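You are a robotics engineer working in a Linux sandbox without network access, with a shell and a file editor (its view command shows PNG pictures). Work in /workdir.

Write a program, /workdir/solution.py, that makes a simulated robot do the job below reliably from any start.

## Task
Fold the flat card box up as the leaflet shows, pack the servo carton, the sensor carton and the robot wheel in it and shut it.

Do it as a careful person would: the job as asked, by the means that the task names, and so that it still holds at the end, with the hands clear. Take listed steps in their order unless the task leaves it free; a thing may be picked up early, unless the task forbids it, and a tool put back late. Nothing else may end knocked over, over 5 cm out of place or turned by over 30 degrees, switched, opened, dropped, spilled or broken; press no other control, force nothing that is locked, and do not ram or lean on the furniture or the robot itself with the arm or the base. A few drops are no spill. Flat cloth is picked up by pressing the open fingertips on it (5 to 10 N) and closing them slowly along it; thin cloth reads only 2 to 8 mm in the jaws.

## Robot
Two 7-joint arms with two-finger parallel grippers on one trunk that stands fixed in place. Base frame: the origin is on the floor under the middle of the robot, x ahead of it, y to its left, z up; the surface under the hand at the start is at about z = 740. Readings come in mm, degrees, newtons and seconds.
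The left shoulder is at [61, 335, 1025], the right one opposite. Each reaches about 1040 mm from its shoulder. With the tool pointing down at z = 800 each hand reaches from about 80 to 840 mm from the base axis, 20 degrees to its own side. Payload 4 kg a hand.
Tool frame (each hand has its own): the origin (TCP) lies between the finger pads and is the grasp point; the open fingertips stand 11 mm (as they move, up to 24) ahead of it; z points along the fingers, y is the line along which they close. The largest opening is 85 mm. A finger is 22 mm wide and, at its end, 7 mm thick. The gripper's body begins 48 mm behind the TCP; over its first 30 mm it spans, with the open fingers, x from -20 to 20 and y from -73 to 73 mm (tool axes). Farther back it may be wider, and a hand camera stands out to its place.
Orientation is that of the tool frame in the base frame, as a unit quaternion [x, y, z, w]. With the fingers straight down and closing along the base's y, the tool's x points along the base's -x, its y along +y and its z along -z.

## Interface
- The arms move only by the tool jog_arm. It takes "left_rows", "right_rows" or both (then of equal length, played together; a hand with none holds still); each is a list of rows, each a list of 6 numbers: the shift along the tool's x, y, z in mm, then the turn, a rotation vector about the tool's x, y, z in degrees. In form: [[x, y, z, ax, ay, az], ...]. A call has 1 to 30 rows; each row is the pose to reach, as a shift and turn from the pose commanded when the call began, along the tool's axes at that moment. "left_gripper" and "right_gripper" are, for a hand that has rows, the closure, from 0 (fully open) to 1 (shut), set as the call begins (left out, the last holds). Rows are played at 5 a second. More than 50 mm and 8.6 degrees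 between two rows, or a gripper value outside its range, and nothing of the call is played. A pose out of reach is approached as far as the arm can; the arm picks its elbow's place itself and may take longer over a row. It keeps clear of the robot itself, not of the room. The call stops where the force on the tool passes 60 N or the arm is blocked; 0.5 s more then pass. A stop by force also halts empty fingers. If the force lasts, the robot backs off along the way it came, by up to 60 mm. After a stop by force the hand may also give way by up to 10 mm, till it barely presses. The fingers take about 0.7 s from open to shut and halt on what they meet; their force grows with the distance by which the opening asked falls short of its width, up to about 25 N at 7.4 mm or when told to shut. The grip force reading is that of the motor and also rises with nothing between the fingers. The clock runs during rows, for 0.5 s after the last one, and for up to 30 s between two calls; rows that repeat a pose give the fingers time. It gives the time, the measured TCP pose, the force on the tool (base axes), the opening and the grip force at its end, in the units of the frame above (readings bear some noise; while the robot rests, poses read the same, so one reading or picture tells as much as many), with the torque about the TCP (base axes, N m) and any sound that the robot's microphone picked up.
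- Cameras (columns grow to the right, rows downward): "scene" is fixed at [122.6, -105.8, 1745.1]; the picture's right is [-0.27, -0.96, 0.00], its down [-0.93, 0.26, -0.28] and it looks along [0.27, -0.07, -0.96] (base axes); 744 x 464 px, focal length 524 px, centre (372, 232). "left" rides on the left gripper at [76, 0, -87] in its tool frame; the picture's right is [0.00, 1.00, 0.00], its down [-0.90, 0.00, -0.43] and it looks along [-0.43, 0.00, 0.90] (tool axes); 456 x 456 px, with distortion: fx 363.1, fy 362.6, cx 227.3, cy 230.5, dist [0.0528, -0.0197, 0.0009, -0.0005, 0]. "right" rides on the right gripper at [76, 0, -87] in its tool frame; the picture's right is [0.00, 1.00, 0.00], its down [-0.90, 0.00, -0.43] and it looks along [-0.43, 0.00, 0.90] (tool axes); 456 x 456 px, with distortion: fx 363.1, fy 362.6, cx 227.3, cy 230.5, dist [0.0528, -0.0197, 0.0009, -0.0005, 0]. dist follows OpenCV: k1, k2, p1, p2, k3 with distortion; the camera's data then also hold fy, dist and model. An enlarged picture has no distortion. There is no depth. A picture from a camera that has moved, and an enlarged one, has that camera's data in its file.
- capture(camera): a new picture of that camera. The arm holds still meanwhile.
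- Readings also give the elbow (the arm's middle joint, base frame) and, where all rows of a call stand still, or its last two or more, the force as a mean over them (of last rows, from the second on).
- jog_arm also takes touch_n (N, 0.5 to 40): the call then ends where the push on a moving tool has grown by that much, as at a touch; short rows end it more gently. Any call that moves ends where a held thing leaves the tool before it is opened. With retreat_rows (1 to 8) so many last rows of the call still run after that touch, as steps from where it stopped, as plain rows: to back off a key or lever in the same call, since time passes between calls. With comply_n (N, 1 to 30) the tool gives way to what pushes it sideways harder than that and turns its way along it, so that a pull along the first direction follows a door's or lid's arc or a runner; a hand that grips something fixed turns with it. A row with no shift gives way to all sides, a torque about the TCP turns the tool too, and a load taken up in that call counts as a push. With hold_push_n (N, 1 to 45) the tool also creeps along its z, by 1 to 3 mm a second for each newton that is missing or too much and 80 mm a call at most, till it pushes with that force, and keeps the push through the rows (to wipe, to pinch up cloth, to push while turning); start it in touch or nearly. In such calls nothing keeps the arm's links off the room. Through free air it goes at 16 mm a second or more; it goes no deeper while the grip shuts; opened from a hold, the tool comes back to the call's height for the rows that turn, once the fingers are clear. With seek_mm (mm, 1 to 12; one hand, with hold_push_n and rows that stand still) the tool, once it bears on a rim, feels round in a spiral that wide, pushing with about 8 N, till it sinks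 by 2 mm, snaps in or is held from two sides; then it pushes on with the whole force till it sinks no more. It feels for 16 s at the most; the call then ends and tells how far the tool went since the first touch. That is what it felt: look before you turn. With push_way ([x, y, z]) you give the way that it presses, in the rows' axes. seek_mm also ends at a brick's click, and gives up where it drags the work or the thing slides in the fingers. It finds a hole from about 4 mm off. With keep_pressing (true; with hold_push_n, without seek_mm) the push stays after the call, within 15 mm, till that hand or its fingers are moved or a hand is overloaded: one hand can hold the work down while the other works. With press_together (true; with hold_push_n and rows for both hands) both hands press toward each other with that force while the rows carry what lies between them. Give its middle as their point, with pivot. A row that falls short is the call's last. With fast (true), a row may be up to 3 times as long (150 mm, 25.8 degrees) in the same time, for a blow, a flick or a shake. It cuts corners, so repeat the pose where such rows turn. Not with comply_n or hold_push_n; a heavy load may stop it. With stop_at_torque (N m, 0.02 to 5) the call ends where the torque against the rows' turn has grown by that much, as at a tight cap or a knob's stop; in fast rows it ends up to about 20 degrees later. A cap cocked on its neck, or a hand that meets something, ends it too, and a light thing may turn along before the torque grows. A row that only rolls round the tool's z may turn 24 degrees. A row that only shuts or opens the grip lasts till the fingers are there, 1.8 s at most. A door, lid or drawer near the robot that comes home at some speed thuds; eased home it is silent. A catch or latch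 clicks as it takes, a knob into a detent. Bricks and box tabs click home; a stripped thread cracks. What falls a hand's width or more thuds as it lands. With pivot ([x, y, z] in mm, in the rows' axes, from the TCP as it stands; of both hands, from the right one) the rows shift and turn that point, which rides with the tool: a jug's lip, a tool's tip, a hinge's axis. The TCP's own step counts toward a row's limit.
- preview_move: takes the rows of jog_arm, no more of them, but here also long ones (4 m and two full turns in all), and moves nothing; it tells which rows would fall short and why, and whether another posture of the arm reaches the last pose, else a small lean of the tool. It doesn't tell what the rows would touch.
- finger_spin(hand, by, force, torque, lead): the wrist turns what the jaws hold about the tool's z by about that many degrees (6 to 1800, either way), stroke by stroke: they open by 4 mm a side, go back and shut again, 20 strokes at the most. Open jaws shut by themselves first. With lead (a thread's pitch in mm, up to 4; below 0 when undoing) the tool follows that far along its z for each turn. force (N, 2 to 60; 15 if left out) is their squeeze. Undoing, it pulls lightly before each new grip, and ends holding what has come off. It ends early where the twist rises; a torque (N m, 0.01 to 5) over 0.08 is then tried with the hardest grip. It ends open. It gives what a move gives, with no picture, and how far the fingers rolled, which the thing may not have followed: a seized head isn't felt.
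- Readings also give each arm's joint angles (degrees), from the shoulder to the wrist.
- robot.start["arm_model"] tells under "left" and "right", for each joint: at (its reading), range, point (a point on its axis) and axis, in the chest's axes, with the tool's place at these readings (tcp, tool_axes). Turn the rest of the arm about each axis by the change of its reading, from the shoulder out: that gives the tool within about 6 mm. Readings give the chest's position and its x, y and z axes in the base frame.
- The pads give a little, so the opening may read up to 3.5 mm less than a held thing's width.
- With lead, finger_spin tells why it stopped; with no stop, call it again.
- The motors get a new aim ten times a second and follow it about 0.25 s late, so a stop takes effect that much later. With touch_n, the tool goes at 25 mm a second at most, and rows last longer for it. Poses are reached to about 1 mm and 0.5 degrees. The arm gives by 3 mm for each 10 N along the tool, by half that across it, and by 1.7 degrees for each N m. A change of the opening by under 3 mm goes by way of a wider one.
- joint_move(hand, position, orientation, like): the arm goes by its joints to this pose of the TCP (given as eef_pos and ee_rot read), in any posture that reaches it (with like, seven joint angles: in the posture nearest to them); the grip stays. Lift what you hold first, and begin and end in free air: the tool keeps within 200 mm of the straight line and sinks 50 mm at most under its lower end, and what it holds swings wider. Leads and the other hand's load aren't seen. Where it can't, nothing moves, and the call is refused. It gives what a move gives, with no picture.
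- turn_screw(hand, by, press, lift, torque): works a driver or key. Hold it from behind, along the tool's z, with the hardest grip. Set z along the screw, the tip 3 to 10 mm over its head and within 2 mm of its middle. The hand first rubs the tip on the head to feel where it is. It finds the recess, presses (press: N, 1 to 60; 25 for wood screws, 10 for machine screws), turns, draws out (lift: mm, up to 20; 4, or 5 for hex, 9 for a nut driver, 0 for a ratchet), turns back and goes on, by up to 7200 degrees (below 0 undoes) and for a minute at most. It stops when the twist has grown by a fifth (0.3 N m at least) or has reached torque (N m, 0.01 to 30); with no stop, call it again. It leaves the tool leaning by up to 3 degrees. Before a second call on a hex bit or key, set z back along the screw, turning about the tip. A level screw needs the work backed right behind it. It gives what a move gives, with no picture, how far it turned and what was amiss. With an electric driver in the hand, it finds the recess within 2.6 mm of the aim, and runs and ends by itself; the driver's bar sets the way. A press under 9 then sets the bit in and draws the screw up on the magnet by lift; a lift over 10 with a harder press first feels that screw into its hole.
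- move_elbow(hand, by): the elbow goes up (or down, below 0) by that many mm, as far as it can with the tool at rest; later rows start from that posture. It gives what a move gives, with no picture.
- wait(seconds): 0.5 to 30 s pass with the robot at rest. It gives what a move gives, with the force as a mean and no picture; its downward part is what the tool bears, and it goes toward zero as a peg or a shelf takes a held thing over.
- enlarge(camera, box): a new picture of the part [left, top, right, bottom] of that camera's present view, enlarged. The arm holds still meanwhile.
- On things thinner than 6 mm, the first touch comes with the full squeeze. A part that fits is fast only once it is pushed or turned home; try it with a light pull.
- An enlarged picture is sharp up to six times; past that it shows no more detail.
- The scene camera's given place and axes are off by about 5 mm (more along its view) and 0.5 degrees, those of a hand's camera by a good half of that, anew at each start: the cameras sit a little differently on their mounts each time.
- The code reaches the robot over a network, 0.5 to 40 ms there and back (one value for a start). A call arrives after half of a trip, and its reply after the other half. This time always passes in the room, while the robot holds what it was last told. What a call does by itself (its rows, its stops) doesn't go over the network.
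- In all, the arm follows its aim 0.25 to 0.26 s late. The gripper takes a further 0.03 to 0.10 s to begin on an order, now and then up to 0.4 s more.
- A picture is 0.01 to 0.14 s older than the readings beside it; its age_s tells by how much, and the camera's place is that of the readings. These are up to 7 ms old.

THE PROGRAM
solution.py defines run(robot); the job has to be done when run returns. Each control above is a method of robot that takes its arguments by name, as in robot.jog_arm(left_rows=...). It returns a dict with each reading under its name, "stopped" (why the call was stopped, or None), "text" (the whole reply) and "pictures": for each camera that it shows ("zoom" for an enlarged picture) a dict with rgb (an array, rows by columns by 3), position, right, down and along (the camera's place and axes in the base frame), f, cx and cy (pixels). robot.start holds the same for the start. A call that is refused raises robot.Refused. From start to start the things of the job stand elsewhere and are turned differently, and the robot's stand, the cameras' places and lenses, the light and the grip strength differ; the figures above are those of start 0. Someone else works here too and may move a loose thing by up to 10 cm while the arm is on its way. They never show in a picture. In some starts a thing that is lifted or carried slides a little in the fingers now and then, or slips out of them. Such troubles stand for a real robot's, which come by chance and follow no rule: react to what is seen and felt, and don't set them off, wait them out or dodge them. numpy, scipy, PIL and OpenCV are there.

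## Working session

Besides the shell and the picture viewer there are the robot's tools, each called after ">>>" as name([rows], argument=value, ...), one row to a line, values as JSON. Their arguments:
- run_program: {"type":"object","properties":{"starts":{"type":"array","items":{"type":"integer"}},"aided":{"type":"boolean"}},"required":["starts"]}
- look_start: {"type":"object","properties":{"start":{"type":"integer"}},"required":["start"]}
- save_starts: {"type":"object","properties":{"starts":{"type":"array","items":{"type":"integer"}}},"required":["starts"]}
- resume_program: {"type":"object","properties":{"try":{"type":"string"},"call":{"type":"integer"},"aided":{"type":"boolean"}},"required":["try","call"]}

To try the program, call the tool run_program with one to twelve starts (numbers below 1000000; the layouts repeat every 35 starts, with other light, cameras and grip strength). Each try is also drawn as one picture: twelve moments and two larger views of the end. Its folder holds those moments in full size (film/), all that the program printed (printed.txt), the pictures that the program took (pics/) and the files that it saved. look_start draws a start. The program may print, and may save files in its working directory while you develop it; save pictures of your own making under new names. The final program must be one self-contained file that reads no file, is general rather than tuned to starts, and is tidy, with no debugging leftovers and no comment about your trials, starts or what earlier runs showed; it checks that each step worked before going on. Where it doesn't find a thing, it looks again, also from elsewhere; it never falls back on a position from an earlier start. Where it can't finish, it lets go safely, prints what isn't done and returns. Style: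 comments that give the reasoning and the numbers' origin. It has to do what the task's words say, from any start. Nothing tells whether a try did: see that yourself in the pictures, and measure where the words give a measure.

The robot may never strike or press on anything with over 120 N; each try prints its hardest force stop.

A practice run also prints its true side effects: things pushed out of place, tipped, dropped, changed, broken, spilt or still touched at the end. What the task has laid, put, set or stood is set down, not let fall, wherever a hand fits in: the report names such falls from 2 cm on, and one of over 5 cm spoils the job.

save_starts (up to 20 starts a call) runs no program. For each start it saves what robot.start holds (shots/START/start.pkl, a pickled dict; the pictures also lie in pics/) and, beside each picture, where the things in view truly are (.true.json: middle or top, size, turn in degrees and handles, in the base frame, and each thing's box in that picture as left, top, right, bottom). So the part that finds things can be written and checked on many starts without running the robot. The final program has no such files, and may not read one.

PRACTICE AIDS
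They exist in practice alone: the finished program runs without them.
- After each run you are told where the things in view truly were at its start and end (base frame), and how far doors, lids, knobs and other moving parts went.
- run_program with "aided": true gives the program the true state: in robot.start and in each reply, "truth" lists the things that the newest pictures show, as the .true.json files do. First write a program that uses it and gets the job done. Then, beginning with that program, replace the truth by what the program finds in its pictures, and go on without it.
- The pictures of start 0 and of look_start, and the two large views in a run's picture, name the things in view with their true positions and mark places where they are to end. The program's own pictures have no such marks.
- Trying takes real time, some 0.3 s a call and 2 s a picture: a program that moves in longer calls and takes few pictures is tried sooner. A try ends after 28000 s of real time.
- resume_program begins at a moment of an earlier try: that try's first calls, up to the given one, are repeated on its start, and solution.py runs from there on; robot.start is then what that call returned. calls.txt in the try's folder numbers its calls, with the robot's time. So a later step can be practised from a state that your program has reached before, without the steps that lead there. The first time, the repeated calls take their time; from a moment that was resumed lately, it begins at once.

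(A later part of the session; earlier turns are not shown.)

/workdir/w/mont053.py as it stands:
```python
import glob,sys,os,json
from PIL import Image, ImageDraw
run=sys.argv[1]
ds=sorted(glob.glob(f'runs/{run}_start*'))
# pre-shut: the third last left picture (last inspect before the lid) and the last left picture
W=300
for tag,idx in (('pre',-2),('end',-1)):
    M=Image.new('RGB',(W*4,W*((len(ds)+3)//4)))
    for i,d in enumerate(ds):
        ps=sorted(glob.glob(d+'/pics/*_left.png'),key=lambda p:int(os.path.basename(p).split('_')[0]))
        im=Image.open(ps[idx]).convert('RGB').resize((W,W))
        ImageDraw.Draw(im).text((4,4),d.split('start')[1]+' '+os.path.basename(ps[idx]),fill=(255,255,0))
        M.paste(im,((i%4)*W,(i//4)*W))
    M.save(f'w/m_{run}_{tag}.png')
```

>>> run_program(starts=[10501,10503,10504,10506,10507,10508,10510,10511,10512,10514,10516])

```text
start 10501: the program ran to its end; ended at 935 s after 461 calls; force stops 0; side effects: none; picture: runs/064_start10501/film.png
truly, at the start (base frame, mm): flat card box middle [333.0, -264.0, 741.0], turned -166.0 degrees; servo carton middle [401.0, 63.0, 752.0], turned -123.0 degrees; flat card box inside top [333.0, -266.0, 743.0], turned -166.0 degrees; sensor carton middle [308.0, 53.0, 750.0], turned 44.0 degrees; robot wheel middle [562.0, -28.0, 750.0], turned -11.0 degrees; flat card box left back ear middle [474.0, -339.0, 741.0], turned to 0.0 degrees (shut 90.0, open 0.0); flat card box left lid wing middle [490.0, -446.0, 741.0], turned to 0.0 degrees (shut 90.0, open 0.0); flat card box left side middle [447.0, -235.0, 741.0], turned to 0.0 degrees (shut 90.0, open 0.0); box leaflet middle [721.0, -331.0, 873.0], turned -86.0 degrees; flat card box back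 wall middle [360.0, -369.0, 741.0], turned to -0.0 degrees (shut 90.0, open 0.0); flat card box lid middle [385.0, -469.0, 741.0], turned to 0.0 degrees (shut 90.0, open 0.0); flat card box left front ear middle [420.0, -131.0, 741.0], turned to -0.0 degrees (shut 90.0, open 0.0); flat card box lid flap middle [410.0, -564.0, 741.0], turned to 0.0 degrees (shut 90.0, open 0.0); flat card box front wall middle [306.0, -160.0, 741.0], turned to -0.0 degrees (shut 90.0, open 0.0); flat card box right back ear middle [245.0, -398.0, 741.0], turned to 0.0 degrees (shut 90.0, open 0.0); flat card box right lid wing middle [282.0, -499.0, 741.0], turned to 0.0 degrees (shut 90.0, open 0.0)
truly, at the end (base frame, mm): flat card box middle [395.0, 9.0, 741.0], turned 178.0 degrees; flat card box wall top middle [398.0, 87.0, 794.0], turned to 91.7 degrees (shut 90.0, open 0.0); flat card box front wall middle [398.0, 91.0, 768.0], turned to 89.5 degrees (shut 90.0, open 0.0); flat card box lid flap middle [397.0, 79.0, 769.0], turned to 86.3 degrees (shut 90.0, open 0.0); flat card box inner wall middle [397.0, 83.0, 768.0], turned to 87.5 degrees (shut 90.0, open 0.0); flat card box lid middle [395.0, 2.0, 793.0], turned to 93.4 degrees (shut 90.0, open 0.0); flat card box left lid wing middle [480.0, 2.0, 773.0], turned to 95.9 degrees (shut 90.0, open 0.0); flat card box right lid wing middle [310.0, 7.0, 773.0], turned to 96.5 degrees (shut 90.0, open 0.0); flat card box left side middle [487.0, 6.0, 768.0], turned to 89.6 degrees (shut 90.0, open 0.0); flat card box right side middle [304.0, 11.0, 768.0], turned to 90.7 degrees (shut 90.0, open 0.0); flat card box back wall middle [393.0, -74.0, 768.0], turned to 87.7 degrees (shut 90.0, open 0.0); box leaflet middle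 [721.0, -331.0, 873.0], turned -86.0 degrees
truly, parts that move: flat card box left back ear turns from 90 (shut) to 0 (open) degrees: 0 at the start, -66.5 to 164.8 on the way, 89.5 at the end; flat card box left lid wing turns from 90 (shut) to 0 (open) degrees: 0 at the start, 0 to 165.9 on the way, 95.9 at the end; flat card box left side turns from 90 (shut) to 0 (open) degrees: 0 at the start, -0.1 to 157.4 on the way, 89.6 at the end; flat card box back wall turns from 90 (shut) to 0 (open) degrees: -0 at the start, -0.8 to 91.3 on the way, 87.7 at the end; flat card box lid turns from 90 (shut) to 0 (open) degrees: 0 at the start, -0.5 to 93.4 on the way, 93.4 at the end; flat card box left front ear turns from 90 (shut) to 0 (open) degrees: -0 at the start, -66.6 to 163.1 on the way, 89.6 at the end; flat card box lid flap turns from 90 (shut) to 0 (open) degrees: 0 at the start, 0 to 122 on the way, 86.3 at the end; flat card box front wall turns from 90 (shut) to 0 (open) degrees: -0 at the start, -0.1 to 90.5 on the way, 89.5 at the end
Trying to fold the wings in: the finger does not find the card's edge.
The box is folded, packed and shut.

start 10503: the program ran to its end; ended at 798 s after 398 calls; force stops 0; side effects: none; picture: runs/064_start10503/film.png
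truly, at the start (base frame, mm): flat card box middle [402.0, -114.0, 742.0], turned -161.0 degrees; servo carton middle [314.0, 248.0, 752.0], turned 93.0 degrees; flat card box inside top [403.0, -115.0, 743.0], turned -161.0 degrees; sensor carton middle [501.0, 254.0, 750.0], turned -107.0 degrees; robot wheel middle [549.0, 145.0, 750.0], turned -102.0 degrees; flat card box left side middle [514.0, -76.0, 742.0], turned to -0.0 degrees (shut 90.0, open 0.0); flat card box back wall middle [437.0, -216.0, 742.0], turned to -0.1 degrees (shut 90.0, open 0.0); flat card box left back ear middle [549.0, -178.0, 742.0], turned to -0.0 degrees (shut 90.0, open 0.0); flat card box front wall middle [368.0, -11.0, 742.0], turned to 0.0 degrees (shut 90.0, open 0.0); flat card box left front ear middle [480.0, 26.0, 742.0], turned to -0.0 degrees (shut 90.0, open 0.0); flat card box wall top middle [358.0, 17.0, 742.0], turned to -0.0 degrees (shut 90.0, open 0.0); flat card box right side middle [291.0, -152.0, 742.0], turned to -0.0 degrees (shut 90.0, open 0.0); flat card box inner wall middle [349.0, 45.0, 742.0], turned to 0.0 degrees (shut 90.0, open 0.0); flat card box right back ear middle [325.0, -254.0, 742.0], turned to -0.0 degrees (shut 90.0, open 0.0); flat card box right front ear middle [256.0, -50.0, 742.0], turned to -0.0 degrees (shut 90.0, open 0.0); box leaflet middle [738.0, -193.0, 873.0], turned -88.0 degrees
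truly, at the end (base frame, mm): flat card box wall top middle [402.0, 90.0, 795.0], turned to 88.3 degrees (shut 90.0, open 0.0); flat card box front wall middle [402.0, 93.0, 768.0], turned to 89.5 degrees (shut 90.0, open 0.0); flat card box lid flap middle [402.0, 82.0, 769.0], turned to 86.4 degrees (shut 90.0, open 0.0); flat card box inner wall middle [402.0, 86.0, 769.0], turned to 90.9 degrees (shut 90.0, open 0.0); flat card box lid middle [403.0, 4.0, 793.0], turned to 93.4 degrees (shut 90.0, open 0.0); flat card box right lid wing middle [318.0, 6.0, 773.0], turned to 96.0 degrees (shut 90.0, open 0.0); flat card box left lid wing middle [488.0, 8.0, 773.0], turned to 95.8 degrees (shut 90.0, open 0.0); flat card box right side middle [312.0, 10.0, 768.0], turned to 90.7 degrees (shut 90.0, open 0.0); flat card box left side middle [495.0, 13.0, 768.0], turned to 89.6 degrees (shut 90.0, open 0.0); flat card box back wall middle [404.0, -71.0, 768.0], turned to 87.7 degrees (shut 90.0, open 0.0); box leaflet middle [738.0, -193.0, 873.0], turned -88.0 degrees; black plug middle [359.0, -545.0, 746.0], turned -90.0 degrees; green plug middle [467.0, -550.0, 746.0], turned -90.0 degrees; red plug middle [413.0, -585.0, 746.0], turned -90.0 degrees; blue plug middle [521.0, -575.0, 746.0], turned -90.0 degrees
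truly, parts that move: flat card box left side turns from 90 (shut) to 0 (open) degrees: -0 at the start, -0 to 157.8 on the way, 89.6 at the end; flat card box back wall turns from 90 (shut) to 0 (open) degrees: -0.1 at the start, -1.3 to 91.2 on the way, 87.7 at the end; flat card box left back ear turns from 90 (shut) to 0 (open) degrees: -0 at the start, -68 to 165.8 on the way, 89.5 at the end; flat card box front wall turns from 90 (shut) to 0 (open) degrees: 0 at the start, -0.1 to 90.5 on the way, 89.5 at the end; flat card box left front ear turns from 90 (shut) to 0 (open) degrees: -0 at the start, -68.1 to 163.5 on the way, 89.6 at the end; flat card box wall top turns from 90 (shut) to 0 (open) degrees: -0 at the start, -0.3 to 98.3 on the way, 88.3 at the end; flat card box right side turns from 90 (shut) to 0 (open) degrees: -0 at the start, -0 to 159.3 on the way, 90.7 at the end; flat card box inner wall turns from 90 (shut) to 0 (open) degrees: 0 at the start, 0 to 109.5 on the way, 90.9 at the end
The box is folded, packed and shut.

start 10504: the program ran to its end; ended at 883 s after 465 calls; force stops 0; side effects: none; picture: runs/064_start10504/film.png
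truly, at the start (base frame, mm): flat card box middle [425.0, -212.0, 742.0], turned 151.0 degrees; servo carton middle [398.0, 156.0, 752.0], turned 65.0 degrees; flat card box inside top [424.0, -213.0, 743.0], turned 151.0 degrees; sensor carton middle [482.0, 205.0, 750.0], turned -173.0 degrees; robot wheel middle [510.0, 81.0, 750.0], turned 114.0 degrees; flat card box left side middle [529.0, -269.0, 742.0], turned to -0.0 degrees (shut 90.0, open 0.0); flat card box left back ear middle [477.0, -363.0, 742.0], turned to -0.0 degrees (shut 90.0, open 0.0); flat card box back wall middle [373.0, -307.0, 742.0], turned to -0.1 degrees (shut 90.0, open 0.0); flat card box left front ear middle [580.0, -174.0, 742.0], turned to -0.0 degrees (shut 90.0, open 0.0); flat card box left lid wing middle [416.0, -452.0, 741.0], turned to -0.0 degrees (shut 90.0, open 0.0); flat card box lid middle [323.0, -397.0, 741.0], turned to 0.1 degrees (shut 90.0, open 0.0); flat card box front wall middle [477.0, -117.0, 742.0], turned to 0.0 degrees (shut 90.0, open 0.0); flat card box right side middle [322.0, -155.0, 742.0], turned to -0.0 degrees (shut 90.0, open 0.0); flat card box right back ear middle [270.0, -249.0, 742.0], turned to -0.0 degrees (shut 90.0, open 0.0); flat card box inner wall middle [506.0, -65.0, 742.0], turned to 0.0 degrees (shut 90.0, open 0.0); flat card box wall top middle [492.0, -91.0, 742.0], turned to -0.0 degrees (shut 90.0, open 0.0)
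truly, at the end (base frame, mm): flat card box wall top middle [412.0, 90.0, 795.0], turned to 90.0 degrees (shut 90.0, open 0.0); flat card box front wall middle [412.0, 93.0, 768.0], turned to 89.5 degrees (shut 90.0, open 0.0); flat card box inner wall middle [412.0, 86.0, 768.0], turned to 89.3 degrees (shut 90.0, open 0.0); flat card box lid middle [412.0, 6.0, 791.0], turned to 92.7 degrees (shut 90.0, open 0.0); flat card box lid flap middle [412.0, 82.0, 766.0], turned to 87.4 degrees (shut 90.0, open 0.0); flat card box right lid wing middle [327.0, 9.0, 771.0], turned to 95.5 degrees (shut 90.0, open 0.0); flat card box left lid wing middle [497.0, 9.0, 771.0], turned to 95.7 degrees (shut 90.0, open 0.0); flat card box right side middle [321.0, 12.0, 768.0], turned to 90.8 degrees (shut 90.0, open 0.0); flat card box left side middle [504.0, 11.0, 768.0], turned to 89.5 degrees (shut 90.0, open 0.0); flat card box back wall middle [412.0, -70.0, 768.0], turned to 89.8 degrees (shut 90.0, open 0.0); box leaflet middle [746.0, -185.0, 873.0], turned -100.0 degrees
truly, parts that move: flat card box left side turns from 90 (shut) to 0 (open) degrees: -0 at the start, -0 to 156.6 on the way, 89.5 at the end; flat card box left back ear turns from 90 (shut) to 0 (open) degrees: -0 at the start, -63.9 to 164.1 on the way, 89.6 at the end; flat card box back wall turns from 90 (shut) to 0 (open) degrees: -0.1 at the start, -0.9 to 91.2 on the way, 89.8 at the end; flat card box left front ear turns from 90 (shut) to 0 (open) degrees: -0 at the start, -64 to 162.7 on the way, 89.6 at the end; flat card box left lid wing turns from 90 (shut) to 0 (open) degrees: -0 at the start, -0 to 165.3 on the way, 95.7 at the end; flat card box lid turns from 90 (shut) to 0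 (open) degrees: 0.1 at the start, -0.4 to 92.7 on the way, 92.7 at the end; flat card box front wall turns from 90 (shut) to 0 (open) degrees: 0 at the start, -0.1 to 90.5 on the way, 89.5 at the end; flat card box right side turns from 90 (shut) to 0 (open) degrees: -0 at the start, -0 to 159.7 on the way, 90.8 at the end
Trying to place the blank: the fingers missed the servo carton.
The box is folded, packed and shut.

start 10506: the program ran to its end; ended at 775 s after 382 calls; force stops 0; side effects: none; picture: runs/064_start10506/film.png
truly, at the start (base frame, mm): flat card box middle [381.0, 18.0, 741.0], turned -162.0 degrees; servo carton middle [314.0, 284.0, 752.0], turned -35.0 degrees; flat card box inside top [381.0, 16.0, 743.0], turned -162.0 degrees; sensor carton middle [647.0, 209.0, 750.0], turned -21.0 degrees; robot wheel middle [511.0, 247.0, 750.0], turned 11.0 degrees; flat card box back wall middle [414.0, -85.0, 741.0], turned to -0.0 degrees (shut 90.0, open 0.0); flat card box left back ear middle [526.0, -48.0, 741.0], turned to 0.0 degrees (shut 90.0, open 0.0); flat card box lid middle [446.0, -183.0, 741.0], turned to 0.0 degrees (shut 90.0, open 0.0); flat card box left lid wing middle [549.0, -153.0, 741.0], turned to 0.0 degrees (shut 90.0, open 0.0); flat card box left side middle [493.0, 54.0, 741.0], turned to 0.0 degrees (shut 90.0, open 0.0); flat card box right back ear middle [302.0, -121.0, 741.0], turned to 0.0 degrees (shut 90.0, open 0.0); flat card box right lid wing middle [345.0, -219.0, 741.0], turned to 0.0 degrees (shut 90.0, open 0.0); flat card box right side middle [268.0, -19.0, 741.0], turned to -0.0 degrees (shut 90.0, open 0.0); flat card box lid flap middle [477.0, -277.0, 741.0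], turned to 0.0 degrees (shut 90.0, open 0.0); box leaflet middle [739.0, -121.0, 873.0], turned -96.0 degrees; flat card box front wall middle [347.0, 121.0, 741.0], turned to -0.0 degrees (shut 90.0, open 0.0)
truly, at the end (base frame, mm): flat card box middle [404.0, 13.0, 741.0], turned -179.0 degrees; flat card box wall top middle [403.0, 91.0, 794.0], turned to 90.6 degrees (shut 90.0, open 0.0); flat card box front wall middle [403.0, 95.0, 768.0], turned to 89.5 degrees (shut 90.0, open 0.0); flat card box inner wall middle [403.0, 87.0, 768.0], turned to 88.6 degrees (shut 90.0, open 0.0); flat card box lid middle [404.0, 8.0, 791.0], turned to 92.6 degrees (shut 90.0, open 0.0); flat card box lid flap middle [403.0, 84.0, 766.0], turned to 87.5 degrees (shut 90.0, open 0.0); flat card box right lid wing middle [320.0, 9.0, 771.0], turned to 96.9 degrees (shut 90.0, open 0.0); flat card box left lid wing middle [489.0, 11.0, 771.0], turned to 95.3 degrees (shut 90.0, open 0.0); flat card box right side middle [313.0, 12.0, 768.0], turned to 90.8 degrees (shut 90.0, open 0.0); flat card box left side middle [496.0, 14.0, 768.0], turned to 89.5 degrees (shut 90.0, open 0.0); flat card box back wall middle [405.0, -69.0, 768.0], turned to 89.9 degrees (shut 90.0, open 0.0); box leaflet middle [739.0, -121.0, 873.0], turned -96.0 degrees; black plug middle [359.0, -545.0, 746.0], turned -90.0 degrees; green plug middle [467.0, -550.0, 746.0], turned -90.0 degrees; red plug middle [413.0, -585.0, 746.0], turned -90.0 degrees; blue plug middle [521.0, -575.0, 746.0], turned -90.0 degrees
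truly, parts that move: flat card box back wall turns from 90 (shut) to 0 (open) degrees: -0 at the start, -0.9 to 91.2 on the way, 89.9 at the end; flat card box left back ear turns from 90 (shut) to 0 (open) degrees: 0 at the start, -65.2 to 164.8 on the way, 89.6 at the end; flat card box lid turns from 90 (shut) to 0 (open) degrees: 0 at the start, -0.4 to 92.6 on the way, 92.6 at the end; flat card box left lid wing turns from 90 (shut) to 0 (open) degrees: 0 at the start, 0 to 165.2 on the way, 95.3 at the end; flat card box left side turns from 90 (shut) to 0 (open) degrees: 0 at the start, 0 to 157 on the way, 89.5 at the end; flat card box right back ear turns from 90 (shut) to 0 (open) degrees: 0 at the start, -72.4 to 164.6 on the way, 90 at the end; flat card box right lid wing turns from 90 (shut) to 0 (open) degrees: 0 at the start, 0 to 167.6 on the way, 96.9 at the end; flat card box right side turns from 90 (shut) to 0 (open) degrees: -0 at the start, -0 to 159.2 on the way, 90.8 at the end
The box is folded, packed and shut.

start 10507: the program ran to its end; ended at 828 s after 429 calls; force stops 0; side effects: none; picture: runs/064_start10507/film.png
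truly, at the start (base frame, mm): flat card box middle [489.0, -164.0, 741.0], turned 154.0 degrees; servo carton middle [381.0, 183.0, 752.0], turned -163.0 degrees; flat card box inside top [488.0, -166.0, 743.0], turned 154.0 degrees; sensor carton middle [677.0, 136.0, 750.0], turned 51.0 degrees; robot wheel middle [493.0, 116.0, 750.0], turned -60.0 degrees; flat card box left side middle [595.0, -216.0, 741.0], turned to 0.0 degrees (shut 90.0, open 0.0); flat card box back wall middle [442.0, -262.0, 741.0], turned to -0.0 degrees (shut 90.0, open 0.0); flat card box front wall middle [537.0, -67.0, 741.0], turned to -0.0 degrees (shut 90.0, open 0.0); flat card box left back ear middle [548.0, -313.0, 741.0], turned to 0.0 degrees (shut 90.0, open 0.0); flat card box left front ear middle [642.0, -120.0, 741.0], turned to -0.0 degrees (shut 90.0, open 0.0); flat card box wall top middle [550.0, -40.0, 741.0], turned to -0.0 degrees (shut 90.0, open 0.0); flat card box right side middle [383.0, -113.0, 741.0], turned to 0.0 degrees (shut 90.0, open 0.0); flat card box inner wall middle [563.0, -14.0, 741.0], turned to -0.0 degrees (shut 90.0, open 0.0); flat card box right back ear middle [336.0, -209.0, 741.0], turned to 0.0 degrees (shut 90.0, open 0.0); flat card box right front ear middle [430.0, -16.0, 741.0], turned to -0.0 degrees (shut 90.0, open 0.0); flat card box lid middle [396.0, -354.0, 741.0], turned to -0.0 degrees (shut 90.0, open 0.0)
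truly, at the end (base frame, mm): flat card box wall top middle [403.0, 89.0, 795.0], turned to 90.1 degrees (shut 90.0, open 0.0); flat card box front wall middle [403.0, 92.0, 768.0], turned to 89.5 degrees (shut 90.0, open 0.0); flat card box inner wall middle [403.0, 85.0, 768.0], turned to 89.2 degrees (shut 90.0, open 0.0); flat card box lid middle [401.0, 5.0, 791.0], turned to 93.4 degrees (shut 90.0, open 0.0); flat card box lid flap middle [403.0, 81.0, 766.0], turned to 86.6 degrees (shut 90.0, open 0.0); flat card box left lid wing middle [486.0, 6.0, 771.0], turned to 96.3 degrees (shut 90.0, open 0.0); flat card box right lid wing middle [316.0, 8.0, 771.0], turned to 95.4 degrees (shut 90.0, open 0.0); flat card box left side middle [493.0, 9.0, 768.0], turned to 89.6 degrees (shut 90.0, open 0.0); flat card box right side middle [310.0, 12.0, 768.0], turned to 90.7 degrees (shut 90.0, open 0.0); flat card box back wall middle [400.0, -72.0, 768.0], turned to 89.0 degrees (shut 90.0, open 0.0); box leaflet middle [796.0, -151.0, 873.0], turned -83.0 degrees
truly, parts that move: flat card box left side turns from 90 (shut) to 0 (open) degrees: 0 at the start, 0 to 157.3 on the way, 89.6 at the end; flat card box back wall turns from 90 (shut) to 0 (open) degrees: -0 at the start, -1 to 91.2 on the way, 89 at the end; flat card box front wall turns from 90 (shut) to 0 (open) degrees: -0 at the start, -0.1 to 90.5 on the way, 89.5 at the end; flat card box left back ear turns from 90 (shut) to 0 (open) degrees: 0 at the start, -66.2 to 166 on the way, 89.6 at the end; flat card box left front ear turns from 90 (shut) to 0 (open) degrees: -0 at the start, -66.2 to 163.3 on the way, 89.6 at the end; flat card box wall top turns from 90 (shut) to 0 (open) degrees: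 -0 at the start, -0.1 to 98.4 on the way, 90.1 at the end; flat card box right side turns from 90 (shut) to 0 (open) degrees: 0 at the start, -0.2 to 158.9 on the way, 90.7 at the end; flat card box inner wall turns from 90 (shut) to 0 (open) degrees: -0 at the start, -0 to 109.9 on the way, 89.2 at the end
The box is folded, packed and shut.

start 10508: the program ran to its end; ended at 835 s after 429 calls; force stops 0; side effects: none; picture: runs/064_start10508/film.png
truly, at the start (base frame, mm): flat card box middle [405.0, -168.0, 741.0], turned 160.0 degrees; servo carton middle [399.0, 176.0, 752.0], turned -120.0 degrees; flat card box inside top [404.0, -170.0, 743.0], turned 160.0 degrees; sensor carton middle [502.0, 178.0, 750.0], turned -75.0 degrees; robot wheel middle [316.0, 85.0, 750.0], turned -15.0 degrees; flat card box left side middle [516.0, -208.0, 741.0], turned to 0.0 degrees (shut 90.0, open 0.0); flat card box left back ear middle [480.0, -309.0, 741.0], turned to 0.0 degrees (shut 90.0, open 0.0); flat card box left front ear middle [552.0, -107.0, 741.0], turned to -0.0 degrees (shut 90.0, open 0.0); flat card box back wall middle [368.0, -270.0, 741.0], turned to -0.0 degrees (shut 90.0, open 0.0); flat card box front wall middle [441.0, -66.0, 741.0], turned to -0.0 degrees (shut 90.0, open 0.0); flat card box wall top middle [451.0, -38.0, 741.0], turned to -0.0 degrees (shut 90.0, open 0.0); box leaflet middle [720.0, -66.0, 873.0], turned -91.0 degrees; flat card box left lid wing middle [434.0, -406.0, 741.0], turned to 0.0 degrees (shut 90.0, open 0.0); flat card box inner wall middle [461.0, -10.0, 741.0], turned to -0.0 degrees (shut 90.0, open 0.0); flat card box lid middle [334.0, -367.0, 741.0], turned to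 0.0 degrees (shut 90.0, open 0.0); flat card box right side middle [294.0, -128.0, 741.0], turned to 0.0 degrees (shut 90.0, open 0.0)
truly, at the end (base frame, mm): flat card box wall top middle [400.0, 87.0, 795.0], turned to 89.7 degrees (shut 90.0, open 0.0); flat card box front wall middle [400.0, 90.0, 768.0], turned to 89.5 degrees (shut 90.0, open 0.0); flat card box inner wall middle [399.0, 83.0, 768.0], turned to 89.5 degrees (shut 90.0, open 0.0); flat card box lid middle [398.0, 2.0, 792.0], turned to 93.9 degrees (shut 90.0, open 0.0); flat card box lid flap middle [399.0, 79.0, 768.0], turned to 85.9 degrees (shut 90.0, open 0.0); flat card box right lid wing middle [313.0, 6.0, 772.0], turned to 96.6 degrees (shut 90.0, open 0.0); flat card box left lid wing middle [483.0, 2.0, 772.0], turned to 95.5 degrees (shut 90.0, open 0.0); flat card box right side middle [307.0, 11.0, 768.0], turned to 90.7 degrees (shut 90.0, open 0.0); flat card box left side middle [489.0, 7.0, 768.0], turned to 89.8 degrees (shut 90.0, open 0.0); flat card box back wall middle [396.0, -74.0, 768.0], turned to 87.7 degrees (shut 90.0, open 0.0); box leaflet middle [720.0, -66.0, 873.0], turned -91.0 degrees
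truly, parts that move: flat card box left side turns from 90 (shut) to 0 (open) degrees: 0 at the start, 0 to 158.2 on the way, 89.8 at the end; flat card box left back ear turns from 90 (shut) to 0 (open) degrees: 0 at the start, -69.2 to 165.7 on the way, 89.5 at the end; flat card box left front ear turns from 90 (shut) to 0 (open) degrees: -0 at the start, -69.2 to 162.2 on the way, 89.6 at the end; flat card box back wall turns from 90 (shut) to 0 (open) degrees: -0 at the start, -1.1 to 91.3 on the way, 87.7 at the end; flat card box front wall turns from 90 (shut) to 0 (open) degrees: -0 at the start, -0.2 to 90.5 on the way, 89.5 at the end; flat card box wall top turns from 90 (shut) to 0 (open) degrees: -0 at the start, -0.2 to 98.6 on the way, 89.7 at the end; flat card box left lid wing turns from 90 (shut) to 0 (open) degrees: 0 at the start, 0 to 165.2 on the way, 95.5 at the end; flat card box inner wall turns from 90 (shut) to 0 (open) degrees: -0 at the start, -0.1 to 109.2 on the way, 89.5 at the end
The box is folded, packed and shut.

start 10510: the program ran to its end; ended at 827 s after 428 calls; force stops 0; side effects: none; picture: runs/064_start10510/film.png
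truly, at the start (base frame, mm): flat card box middle [328.0, -124.0, 741.0], turned 179.0 degrees; servo carton middle [391.0, 182.0, 752.0], turned 35.0 degrees; flat card box inside top [328.0, -125.0, 743.0], turned 179.0 degrees; sensor carton middle [552.0, -3.0, 750.0], turned 104.0 degrees; robot wheel middle [482.0, 86.0, 750.0], turned -23.0 degrees; flat card box left back ear middle [444.0, -234.0, 741.0], turned to 0.0 degrees (shut 90.0, open 0.0); flat card box left lid wing middle [431.0, -341.0, 741.0], turned to 0.0 degrees (shut 90.0, open 0.0); flat card box left side middle [446.0, -126.0, 741.0], turned to 0.0 degrees (shut 90.0, open 0.0); box leaflet middle [704.0, -106.0, 873.0], turned -90.0 degrees; flat card box back wall middle [326.0, -232.0, 741.0], turned to -0.0 degrees (shut 90.0, open 0.0); flat card box lid middle [324.0, -335.0, 741.0], turned to 0.0 degrees (shut 90.0, open 0.0); flat card box left front ear middle [448.0, -19.0, 741.0], turned to -0.0 degrees (shut 90.0, open 0.0); flat card box lid flap middle [321.0, -433.0, 741.0], turned to 0.0 degrees (shut 90.0, open 0.0); flat card box inner wall middle [332.0, 44.0, 741.0], turned to -0.0 degrees (shut 90.0, open 0.0); flat card box front wall middle [330.0, -15.0, 741.0], turned to -0.0 degrees (shut 90.0, open 0.0); flat card box wall top middle [331.0, 14.0, 741.0], turned to -0.0 degrees (shut 90.0, open 0.0)
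truly, at the end (base frame, mm): flat card box wall top middle [378.0, 87.0, 795.0], turned to 88.9 degrees (shut 90.0, open 0.0); flat card box front wall middle [378.0, 90.0, 768.0], turned to 89.5 degrees (shut 90.0, open 0.0); flat card box inner wall middle [378.0, 83.0, 769.0], turned to 90.3 degrees (shut 90.0, open 0.0); flat card box lid flap middle [378.0, 78.0, 769.0], turned to 86.2 degrees (shut 90.0, open 0.0); flat card box lid middle [378.0, 1.0, 793.0], turned to 93.5 degrees (shut 90.0, open 0.0); flat card box right lid wing middle [293.0, 4.0, 772.0], turned to 95.5 degrees (shut 90.0, open 0.0); flat card box left lid wing middle [463.0, 4.0, 772.0], turned to 96.7 degrees (shut 90.0, open 0.0); flat card box right side middle [287.0, 8.0, 768.0], turned to 90.7 degrees (shut 90.0, open 0.0); flat card box left side middle [470.0, 8.0, 768.0], turned to 89.6 degrees (shut 90.0, open 0.0); flat card box back wall middle [378.0, -74.0, 768.0], turned to 87.7 degrees (shut 90.0, open 0.0); box leaflet middle [704.0, -106.0, 873.0], turned -90.0 degrees
truly, parts that move: flat card box left back ear turns from 90 (shut) to 0 (open) degrees: 0 at the start, -67.4 to 166.5 on the way, 89.5 at the end; flat card box left lid wing turns from 90 (shut) to 0 (open) degrees: 0 at the start, 0 to 167 on the way, 96.7 at the end; flat card box left side turns from 90 (shut) to 0 (open) degrees: 0 at the start, 0 to 157.7 on the way, 89.6 at the end; flat card box back wall turns from 90 (shut) to 0 (open) degrees: -0 at the start, -1.2 to 91.2 on the way, 87.7 at the end; flat card box lid turns from 90 (shut) to 0 (open) degrees: 0 at the start, -0.4 to 93.5 on the way, 93.5 at the end; flat card box left front ear turns from 90 (shut) to 0 (open) degrees: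 -0 at the start, -67.4 to 163.4 on the way, 89.6 at the end; flat card box lid flap turns from 90 (shut) to 0 (open) degrees: 0 at the start, 0 to 120.2 on the way, 86.2 at the end; flat card box inner wall turns from 90 (shut) to 0 (open) degrees: -0 at the start, -0 to 108.4 on the way, 90.3 at the end
The box is folded, packed and shut.

start 10511: the program ran to its end; ended at 794 s after 414 calls; force stops 0; side effects: none; picture: runs/064_start10511/film.png
truly, at the start (base frame, mm): flat card box middle [394.0, -170.0, 741.0], turned -155.0 degrees; servo carton middle [484.0, 100.0, 752.0], turned 70.0 degrees; flat card box inside top [395.0, -171.0, 743.0], turned -155.0 degrees; sensor carton middle [304.0, 54.0, 750.0], turned -63.0 degrees; robot wheel middle [665.0, 27.0, 750.0], turned -16.0 degrees; flat card box left back ear middle [546.0, -218.0, 741.0], turned to 0.0 degrees (shut 90.0, open 0.0); flat card box back wall middle [439.0, -268.0, 741.0], turned to -0.0 degrees (shut 90.0, open 0.0); flat card box left side middle [502.0, -120.0, 741.0], turned to 0.0 degrees (shut 90.0, open 0.0); flat card box left lid wing middle [581.0, -320.0, 741.0], turned to 0.0 degrees (shut 90.0, open 0.0); flat card box lid middle [482.0, -362.0, 741.0], turned to 0.0 degrees (shut 90.0, open 0.0); box leaflet middle [751.0, -270.0, 873.0], turned -93.0 degrees; flat card box left front ear middle [457.0, -23.0, 741.0], turned to -0.0 degrees (shut 90.0, open 0.0); flat card box right back ear middle [332.0, -317.0, 741.0], turned to 0.0 degrees (shut 90.0, open 0.0); flat card box right side middle [287.0, -219.0, 741.0], turned to 0.0 degrees (shut 90.0, open 0.0); flat card box front wall middle [349.0, -71.0, 741.0], turned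 to -0.0 degrees (shut 90.0, open 0.0); flat card box right lid wing middle [386.0, -410.0, 741.0], turned to 0.0 degrees (shut 90.0, open 0.0)
truly, at the end (base frame, mm): flat card box wall top middle [403.0, 62.0, 794.0], turned to 92.6 degrees (shut 90.0, open 0.0); flat card box lid flap middle [403.0, 53.0, 770.0], turned to 86.7 degrees (shut 90.0, open 0.0); flat card box front wall middle [402.0, 65.0, 768.0], turned to 89.5 degrees (shut 90.0, open 0.0); flat card box lid middle [405.0, -24.0, 793.0], turned to 93.0 degrees (shut 90.0, open 0.0); flat card box inner wall middle [403.0, 58.0, 768.0], turned to 86.6 degrees (shut 90.0, open 0.0); flat card box right lid wing middle [320.0, -23.0, 773.0], turned to 95.7 degrees (shut 90.0, open 0.0); flat card box left lid wing middle [489.0, -19.0, 773.0], turned to 96.4 degrees (shut 90.0, open 0.0); flat card box right side middle [314.0, -19.0, 768.0], turned to 90.8 degrees (shut 90.0, open 0.0); flat card box left side middle [496.0, -15.0, 768.0], turned to 89.5 degrees (shut 90.0, open 0.0); flat card box back wall middle [407.0, -100.0, 768.0], turned to 87.7 degrees (shut 90.0, open 0.0); box leaflet middle [751.0, -270.0, 873.0], turned -93.0 degrees
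truly, parts that move: flat card box left back ear turns from 90 (shut) to 0 (open) degrees: 0 at the start, -65.5 to 164.9 on the way, 89.5 at the end; flat card box back wall turns from 90 (shut) to 0 (open) degrees: -0 at the start, -0.8 to 91.2 on the way, 87.7 at the end; flat card box left side turns from 90 (shut) to 0 (open) degrees: 0 at the start, 0 to 157.1 on the way, 89.5 at the end; flat card box left lid wing turns from 90 (shut) to 0 (open) degrees: 0 at the start, 0 to 166.6 on the way, 96.4 at the end; flat card box lid turns from 90 (shut) to 0 (open) degrees: 0 at the start, -0.4 to 93 on the way, 93 at the end; flat card box left front ear turns from 90 (shut) to 0 (open) degrees: -0 at the start, -65.6 to 163.2 on the way, 89.6 at the end; flat card box right back ear turns from 90 (shut) to 0 (open) degrees: 0 at the start, -72.4 to 165.1 on the way, 89.5 at the end; flat card box right side turns from 90 (shut) to 0 (open) degrees: 0 at the start, 0 to 159.2 on the way, 90.8 at the end
The box is folded, packed and shut.

start 10512: the program ran to its end; ended at 798 s after 413 calls; force stops 0; side effects: none; picture: runs/064_start10512/film.png
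truly, at the start (base frame, mm): flat card box middle [436.0, -72.0, 741.0], turned -180.0 degrees; servo carton middle [451.0, 217.0, 752.0], turned 99.0 degrees; flat card box inside top [436.0, -73.0, 743.0], turned -180.0 degrees; sensor carton middle [334.0, 239.0, 750.0], turned -63.0 degrees; robot wheel middle [493.0, 301.0, 750.0], turned -176.0 degrees; flat card box right side middle [318.0, -73.0, 741.0], turned to 0.0 degrees (shut 90.0, open 0.0); flat card box right front ear middle [317.0, 35.0, 741.0], turned to -0.0 degrees (shut 90.0, open 0.0); flat card box front wall middle [435.0, 37.0, 741.0], turned to -0.0 degrees (shut 90.0, open 0.0); flat card box wall top middle [435.0, 66.0, 741.0], turned to -0.0 degrees (shut 90.0, open 0.0); flat card box inner wall middle [434.0, 96.0, 741.0], turned to -0.0 degrees (shut 90.0, open 0.0); flat card box right back ear middle [319.0, -180.0, 741.0], turned to 0.0 degrees (shut 90.0, open 0.0); flat card box back wall middle [437.0, -180.0, 741.0], turned to -0.0 degrees (shut 90.0, open 0.0); flat card box left side middle [554.0, -71.0, 741.0], turned to 0.0 degrees (shut 90.0, open 0.0); flat card box left front ear middle [553.0, 37.0, 741.0], turned to -0.0 degrees (shut 90.0, open 0.0); flat card box left back ear middle [555.0, -178.0, 741.0], turned to 0.0 degrees (shut 90.0, open 0.0); flat card box lid middle [438.0, -283.0, 741.0], turned to 0.0 degrees (shut 90.0, open 0.0)
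truly, at the end (base frame, mm): flat card box middle [352.0, 12.0, 741.0], turned 180.0 degrees; flat card box wall top middle [352.0, 90.0, 794.0], turned to 93.0 degrees (shut 90.0, open 0.0); flat card box front wall middle [352.0, 93.0, 768.0], turned to 89.5 degrees (shut 90.0, open 0.0); flat card box inner wall middle [352.0, 86.0, 768.0], turned to 86.2 degrees (shut 90.0, open 0.0); flat card box lid middle [352.0, 5.0, 791.0], turned to 94.0 degrees (shut 90.0, open 0.0); flat card box lid flap middle [352.0, 82.0, 766.0], turned to 85.9 degrees (shut 90.0, open 0.0); flat card box right lid wing middle [267.0, 8.0, 771.0], turned to 96.5 degrees (shut 90.0, open 0.0); flat card box left lid wing middle [437.0, 8.0, 771.0], turned to 95.3 degrees (shut 90.0, open 0.0); flat card box right side middle [260.0, 12.0, 768.0], turned to 90.7 degrees (shut 90.0, open 0.0); flat card box left side middle [443.0, 11.0, 768.0], turned to 89.6 degrees (shut 90.0, open 0.0); flat card box back wall middle [352.0, -71.0, 768.0], turned to 88.5 degrees (shut 90.0, open 0.0); black plug middle [359.0, -545.0, 746.0], turned -90.0 degrees; box leaflet middle [728.0, -202.0, 873.0], turned -103.0 degrees; green plug middle [467.0, -550.0, 746.0], turned -90.0 degrees; red plug middle [413.0, -585.0, 746.0], turned -90.0 degrees
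truly, parts that move: flat card box right side turns from 90 (shut) to 0 (open) degrees: 0 at the start, 0 to 159.3 on the way, 90.7 at the end; flat card box right front ear turns from 90 (shut) to 0 (open) degrees: -0 at the start, -72.9 to 162.8 on the way, 89.6 at the end; flat card box front wall turns from 90 (shut) to 0 (open) degrees: -0 at the start, -0.1 to 90.5 on the way, 89.5 at the end; flat card box wall top turns from 90 (shut) to 0 (open) degrees: -0 at the start, -0.2 to 98.2 on the way, 93 at the end; flat card box inner wall turns from 90 (shut) to 0 (open) degrees: -0 at the start, -0 to 109.2 on the way, 86.2 at the end; flat card box right back ear turns from 90 (shut) to 0 (open) degrees: 0 at the start, -72.9 to 163.1 on the way, 89.9 at the end; flat card box back wall turns from 90 (shut) to 0 (open) degrees: -0 at the start, -1.3 to 91.3 on the way, 88.5 at the end; flat card box left side turns from 90 (shut) to 0 (open) degrees: 0 at the start, 0 to 157.1 on the way, 89.6 at the end
The box is folded, packed and shut.

start 10514: the program ran to its end; ended at 828 s after 429 calls; force stops 0; side effects: none; picture: runs/064_start10514/film.png
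truly, at the start (base frame, mm): flat card box middle [378.0, -155.0, 742.0], turned -165.0 degrees; servo carton middle [352.0, 195.0, 752.0], turned 21.0 degrees; flat card box inside top [378.0, -157.0, 743.0], turned -165.0 degrees; sensor carton middle [402.0, 100.0, 750.0], turned -82.0 degrees; robot wheel middle [544.0, 116.0, 750.0], turned -45.0 degrees; flat card box left side middle [492.0, -124.0, 742.0], turned to -0.0 degrees (shut 90.0, open 0.0); flat card box left front ear middle [464.0, -21.0, 742.0], turned to -0.0 degrees (shut 90.0, open 0.0); flat card box back wall middle [406.0, -260.0, 742.0], turned to -0.1 degrees (shut 90.0, open 0.0); flat card box left back ear middle [520.0, -228.0, 742.0], turned to -0.0 degrees (shut 90.0, open 0.0); flat card box inner wall middle [334.0, 6.0, 742.0], turned to 0.0 degrees (shut 90.0, open 0.0); flat card box front wall middle [350.0, -51.0, 742.0], turned to 0.0 degrees (shut 90.0, open 0.0); flat card box wall top middle [342.0, -22.0, 742.0], turned to -0.0 degrees (shut 90.0, open 0.0); flat card box right side middle [264.0, -186.0, 742.0], turned to -0.0 degrees (shut 90.0, open 0.0); box leaflet middle [707.0, -274.0, 873.0], turned -92.0 degrees; flat card box right back ear middle [292.0, -290.0, 742.0], turned to -0.0 degrees (shut 90.0, open 0.0); flat card box right front ear middle [236.0, -82.0, 742.0], turned to -0.0 degrees (shut 90.0, open 0.0)
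truly, at the end (base frame, mm): flat card box wall top middle [393.0, 86.0, 794.0], turned to 92.9 degrees (shut 90.0, open 0.0); flat card box front wall middle [393.0, 89.0, 768.0], turned to 89.5 degrees (shut 90.0, open 0.0); flat card box inner wall middle [393.0, 82.0, 768.0], turned to 86.3 degrees (shut 90.0, open 0.0); flat card box lid middle [394.0, 1.0, 792.0], turned to 94.1 degrees (shut 90.0, open 0.0); flat card box lid flap middle [393.0, 78.0, 768.0], turned to 85.7 degrees (shut 90.0, open 0.0); flat card box right lid wing middle [309.0, 2.0, 772.0], turned to 95.9 degrees (shut 90.0, open 0.0); flat card box left lid wing middle [479.0, 5.0, 772.0], turned to 96.2 degrees (shut 90.0, open 0.0); flat card box right side middle [303.0, 6.0, 768.0], turned to 90.7 degrees (shut 90.0, open 0.0); flat card box left side middle [486.0, 9.0, 768.0], turned to 89.7 degrees (shut 90.0, open 0.0); flat card box back wall middle [395.0, -75.0, 768.0], turned to 87.8 degrees (shut 90.0, open 0.0); box leaflet middle [707.0, -274.0, 873.0], turned -92.0 degrees
truly, parts that move: flat card box left side turns from 90 (shut) to 0 (open) degrees: -0 at the start, -0 to 157.1 on the way, 89.7 at the end; flat card box left front ear turns from 90 (shut) to 0 (open) degrees: -0 at the start, -65.5 to 162.1 on the way, 89.6 at the end; flat card box back wall turns from 90 (shut) to 0 (open) degrees: -0.1 at the start, -1 to 91.2 on the way, 87.8 at the end; flat card box left back ear turns from 90 (shut) to 0 (open) degrees: -0 at the start, -65.5 to 165 on the way, 89.5 at the end; flat card box inner wall turns from 90 (shut) to 0 (open) degrees: 0 at the start, 0 to 109 on the way, 86.3 at the end; flat card box front wall turns from 90 (shut) to 0 (open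) degrees: 0 at the start, -0.1 to 90.5 on the way, 89.5 at the end; flat card box wall top turns from 90 (shut) to 0 (open) degrees: -0 at the start, -0.2 to 98.2 on the way, 92.9 at the end; flat card box right side turns from 90 (shut) to 0 (open) degrees: -0 at the start, -0 to 159.3 on the way, 90.7 at the end
The box is folded, packed and shut.

start 10516: the program ran to its end; ended at 879 s after 447 calls; force stops 0; side effects: none; picture: runs/064_start10516/film.png
truly, at the start (base frame, mm): flat card box middle [387.0, -158.0, 741.0], turned -172.0 degrees; servo carton middle [288.0, 90.0, 752.0], turned -58.0 degrees; flat card box inside top [387.0, -160.0, 743.0], turned -172.0 degrees; sensor carton middle [409.0, 116.0, 750.0], turned -63.0 degrees; robot wheel middle [581.0, -8.0, 750.0], turned -166.0 degrees; flat card box left lid wing middle [522.0, -356.0, 741.0], turned to 0.0 degrees (shut 90.0, open 0.0); flat card box left back ear middle [518.0, -249.0, 741.0], turned to 0.0 degrees (shut 90.0, open 0.0); box leaflet middle [700.0, -286.0, 873.0], turned -92.0 degrees; flat card box lid middle [415.0, -367.0, 741.0], turned to 0.0 degrees (shut 90.0, open 0.0); flat card box back wall middle [401.0, -265.0, 741.0], turned to -0.0 degrees (shut 90.0, open 0.0); flat card box lid flap middle [428.0, -465.0, 741.0], turned to 0.0 degrees (shut 90.0, open 0.0); flat card box left side middle [504.0, -142.0, 741.0], turned to 0.0 degrees (shut 90.0, open 0.0); flat card box right lid wing middle [309.0, -385.0, 741.0], turned to 0.0 degrees (shut 90.0, open 0.0); flat card box right back ear middle [284.0, -280.0, 741.0], turned to 0.0 degrees (shut 90.0, open 0.0); flat card box inner wall middle [365.0, 8.0, 741.0],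 turned to -0.0 degrees (shut 90.0, open 0.0); flat card box left front ear middle [490.0, -36.0, 741.0], turned to -0.0 degrees (shut 90.0, open 0.0)
truly, at the end (base frame, mm): flat card box wall top middle [371.0, 64.0, 794.0], turned to 92.4 degrees (shut 90.0, open 0.0); flat card box lid flap middle [371.0, 55.0, 771.0], turned to 87.0 degrees (shut 90.0, open 0.0); flat card box lid middle [373.0, -22.0, 794.0], turned to 92.7 degrees (shut 90.0, open 0.0); flat card box front wall middle [371.0, 67.0, 768.0], turned to 89.5 degrees (shut 90.0, open 0.0); flat card box inner wall middle [371.0, 60.0, 768.0], turned to 86.9 degrees (shut 90.0, open 0.0); flat card box right lid wing middle [288.0, -20.0, 774.0], turned to 96.0 degrees (shut 90.0, open 0.0); flat card box left lid wing middle [457.0, -17.0, 774.0], turned to 96.0 degrees (shut 90.0, open 0.0); flat card box right side middle [281.0, -16.0, 768.0], turned to 90.7 degrees (shut 90.0, open 0.0); flat card box left side middle [464.0, -13.0, 768.0], turned to 89.5 degrees (shut 90.0, open 0.0); flat card box back wall middle [374.0, -97.0, 768.0], turned to 87.7 degrees (shut 90.0, open 0.0); box leaflet middle [700.0, -286.0, 873.0], turned -92.0 degrees
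truly, parts that move: flat card box left lid wing turns from 90 (shut) to 0 (open) degrees: 0 at the start, 0 to 165.9 on the way, 96 at the end; flat card box left back ear turns from 90 (shut) to 0 (open) degrees: 0 at the start, -68 to 166.3 on the way, 89.5 at the end; flat card box lid turns from 90 (shut) to 0 (open) degrees: 0 at the start, -0.5 to 92.7 on the way, 92.7 at the end; flat card box back wall turns from 90 (shut) to 0 (open) degrees: -0 at the start, -1 to 91.3 on the way, 87.7 at the end; flat card box lid flap turns from 90 (shut) to 0 (open) degrees: 0 at the start, 0 to 121.7 on the way, 87 at the end; flat card box left side turns from 90 (shut) to 0 (open) degrees: 0 at the start, 0 to 157.8 on the way, 89.5 at the end; flat card box right lid wing turns from 90 (shut) to 0 (open) degrees: 0 at the start, 0 to 166 on the way, 96 at the end; flat card box right back ear turns from 90 (shut) to 0 (open) degrees: 0 at the start, -72.8 to 164.1 on the way, 89.5 at the end
Trying to fold the sides up: the finger does not find the card's edge.
The box is folded, packed and shut.
```

```bash
cd /workdir; python3 w/mont053.py 064 && cmp solution.py w/final_v3.py && echo same
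```

```text
same
```

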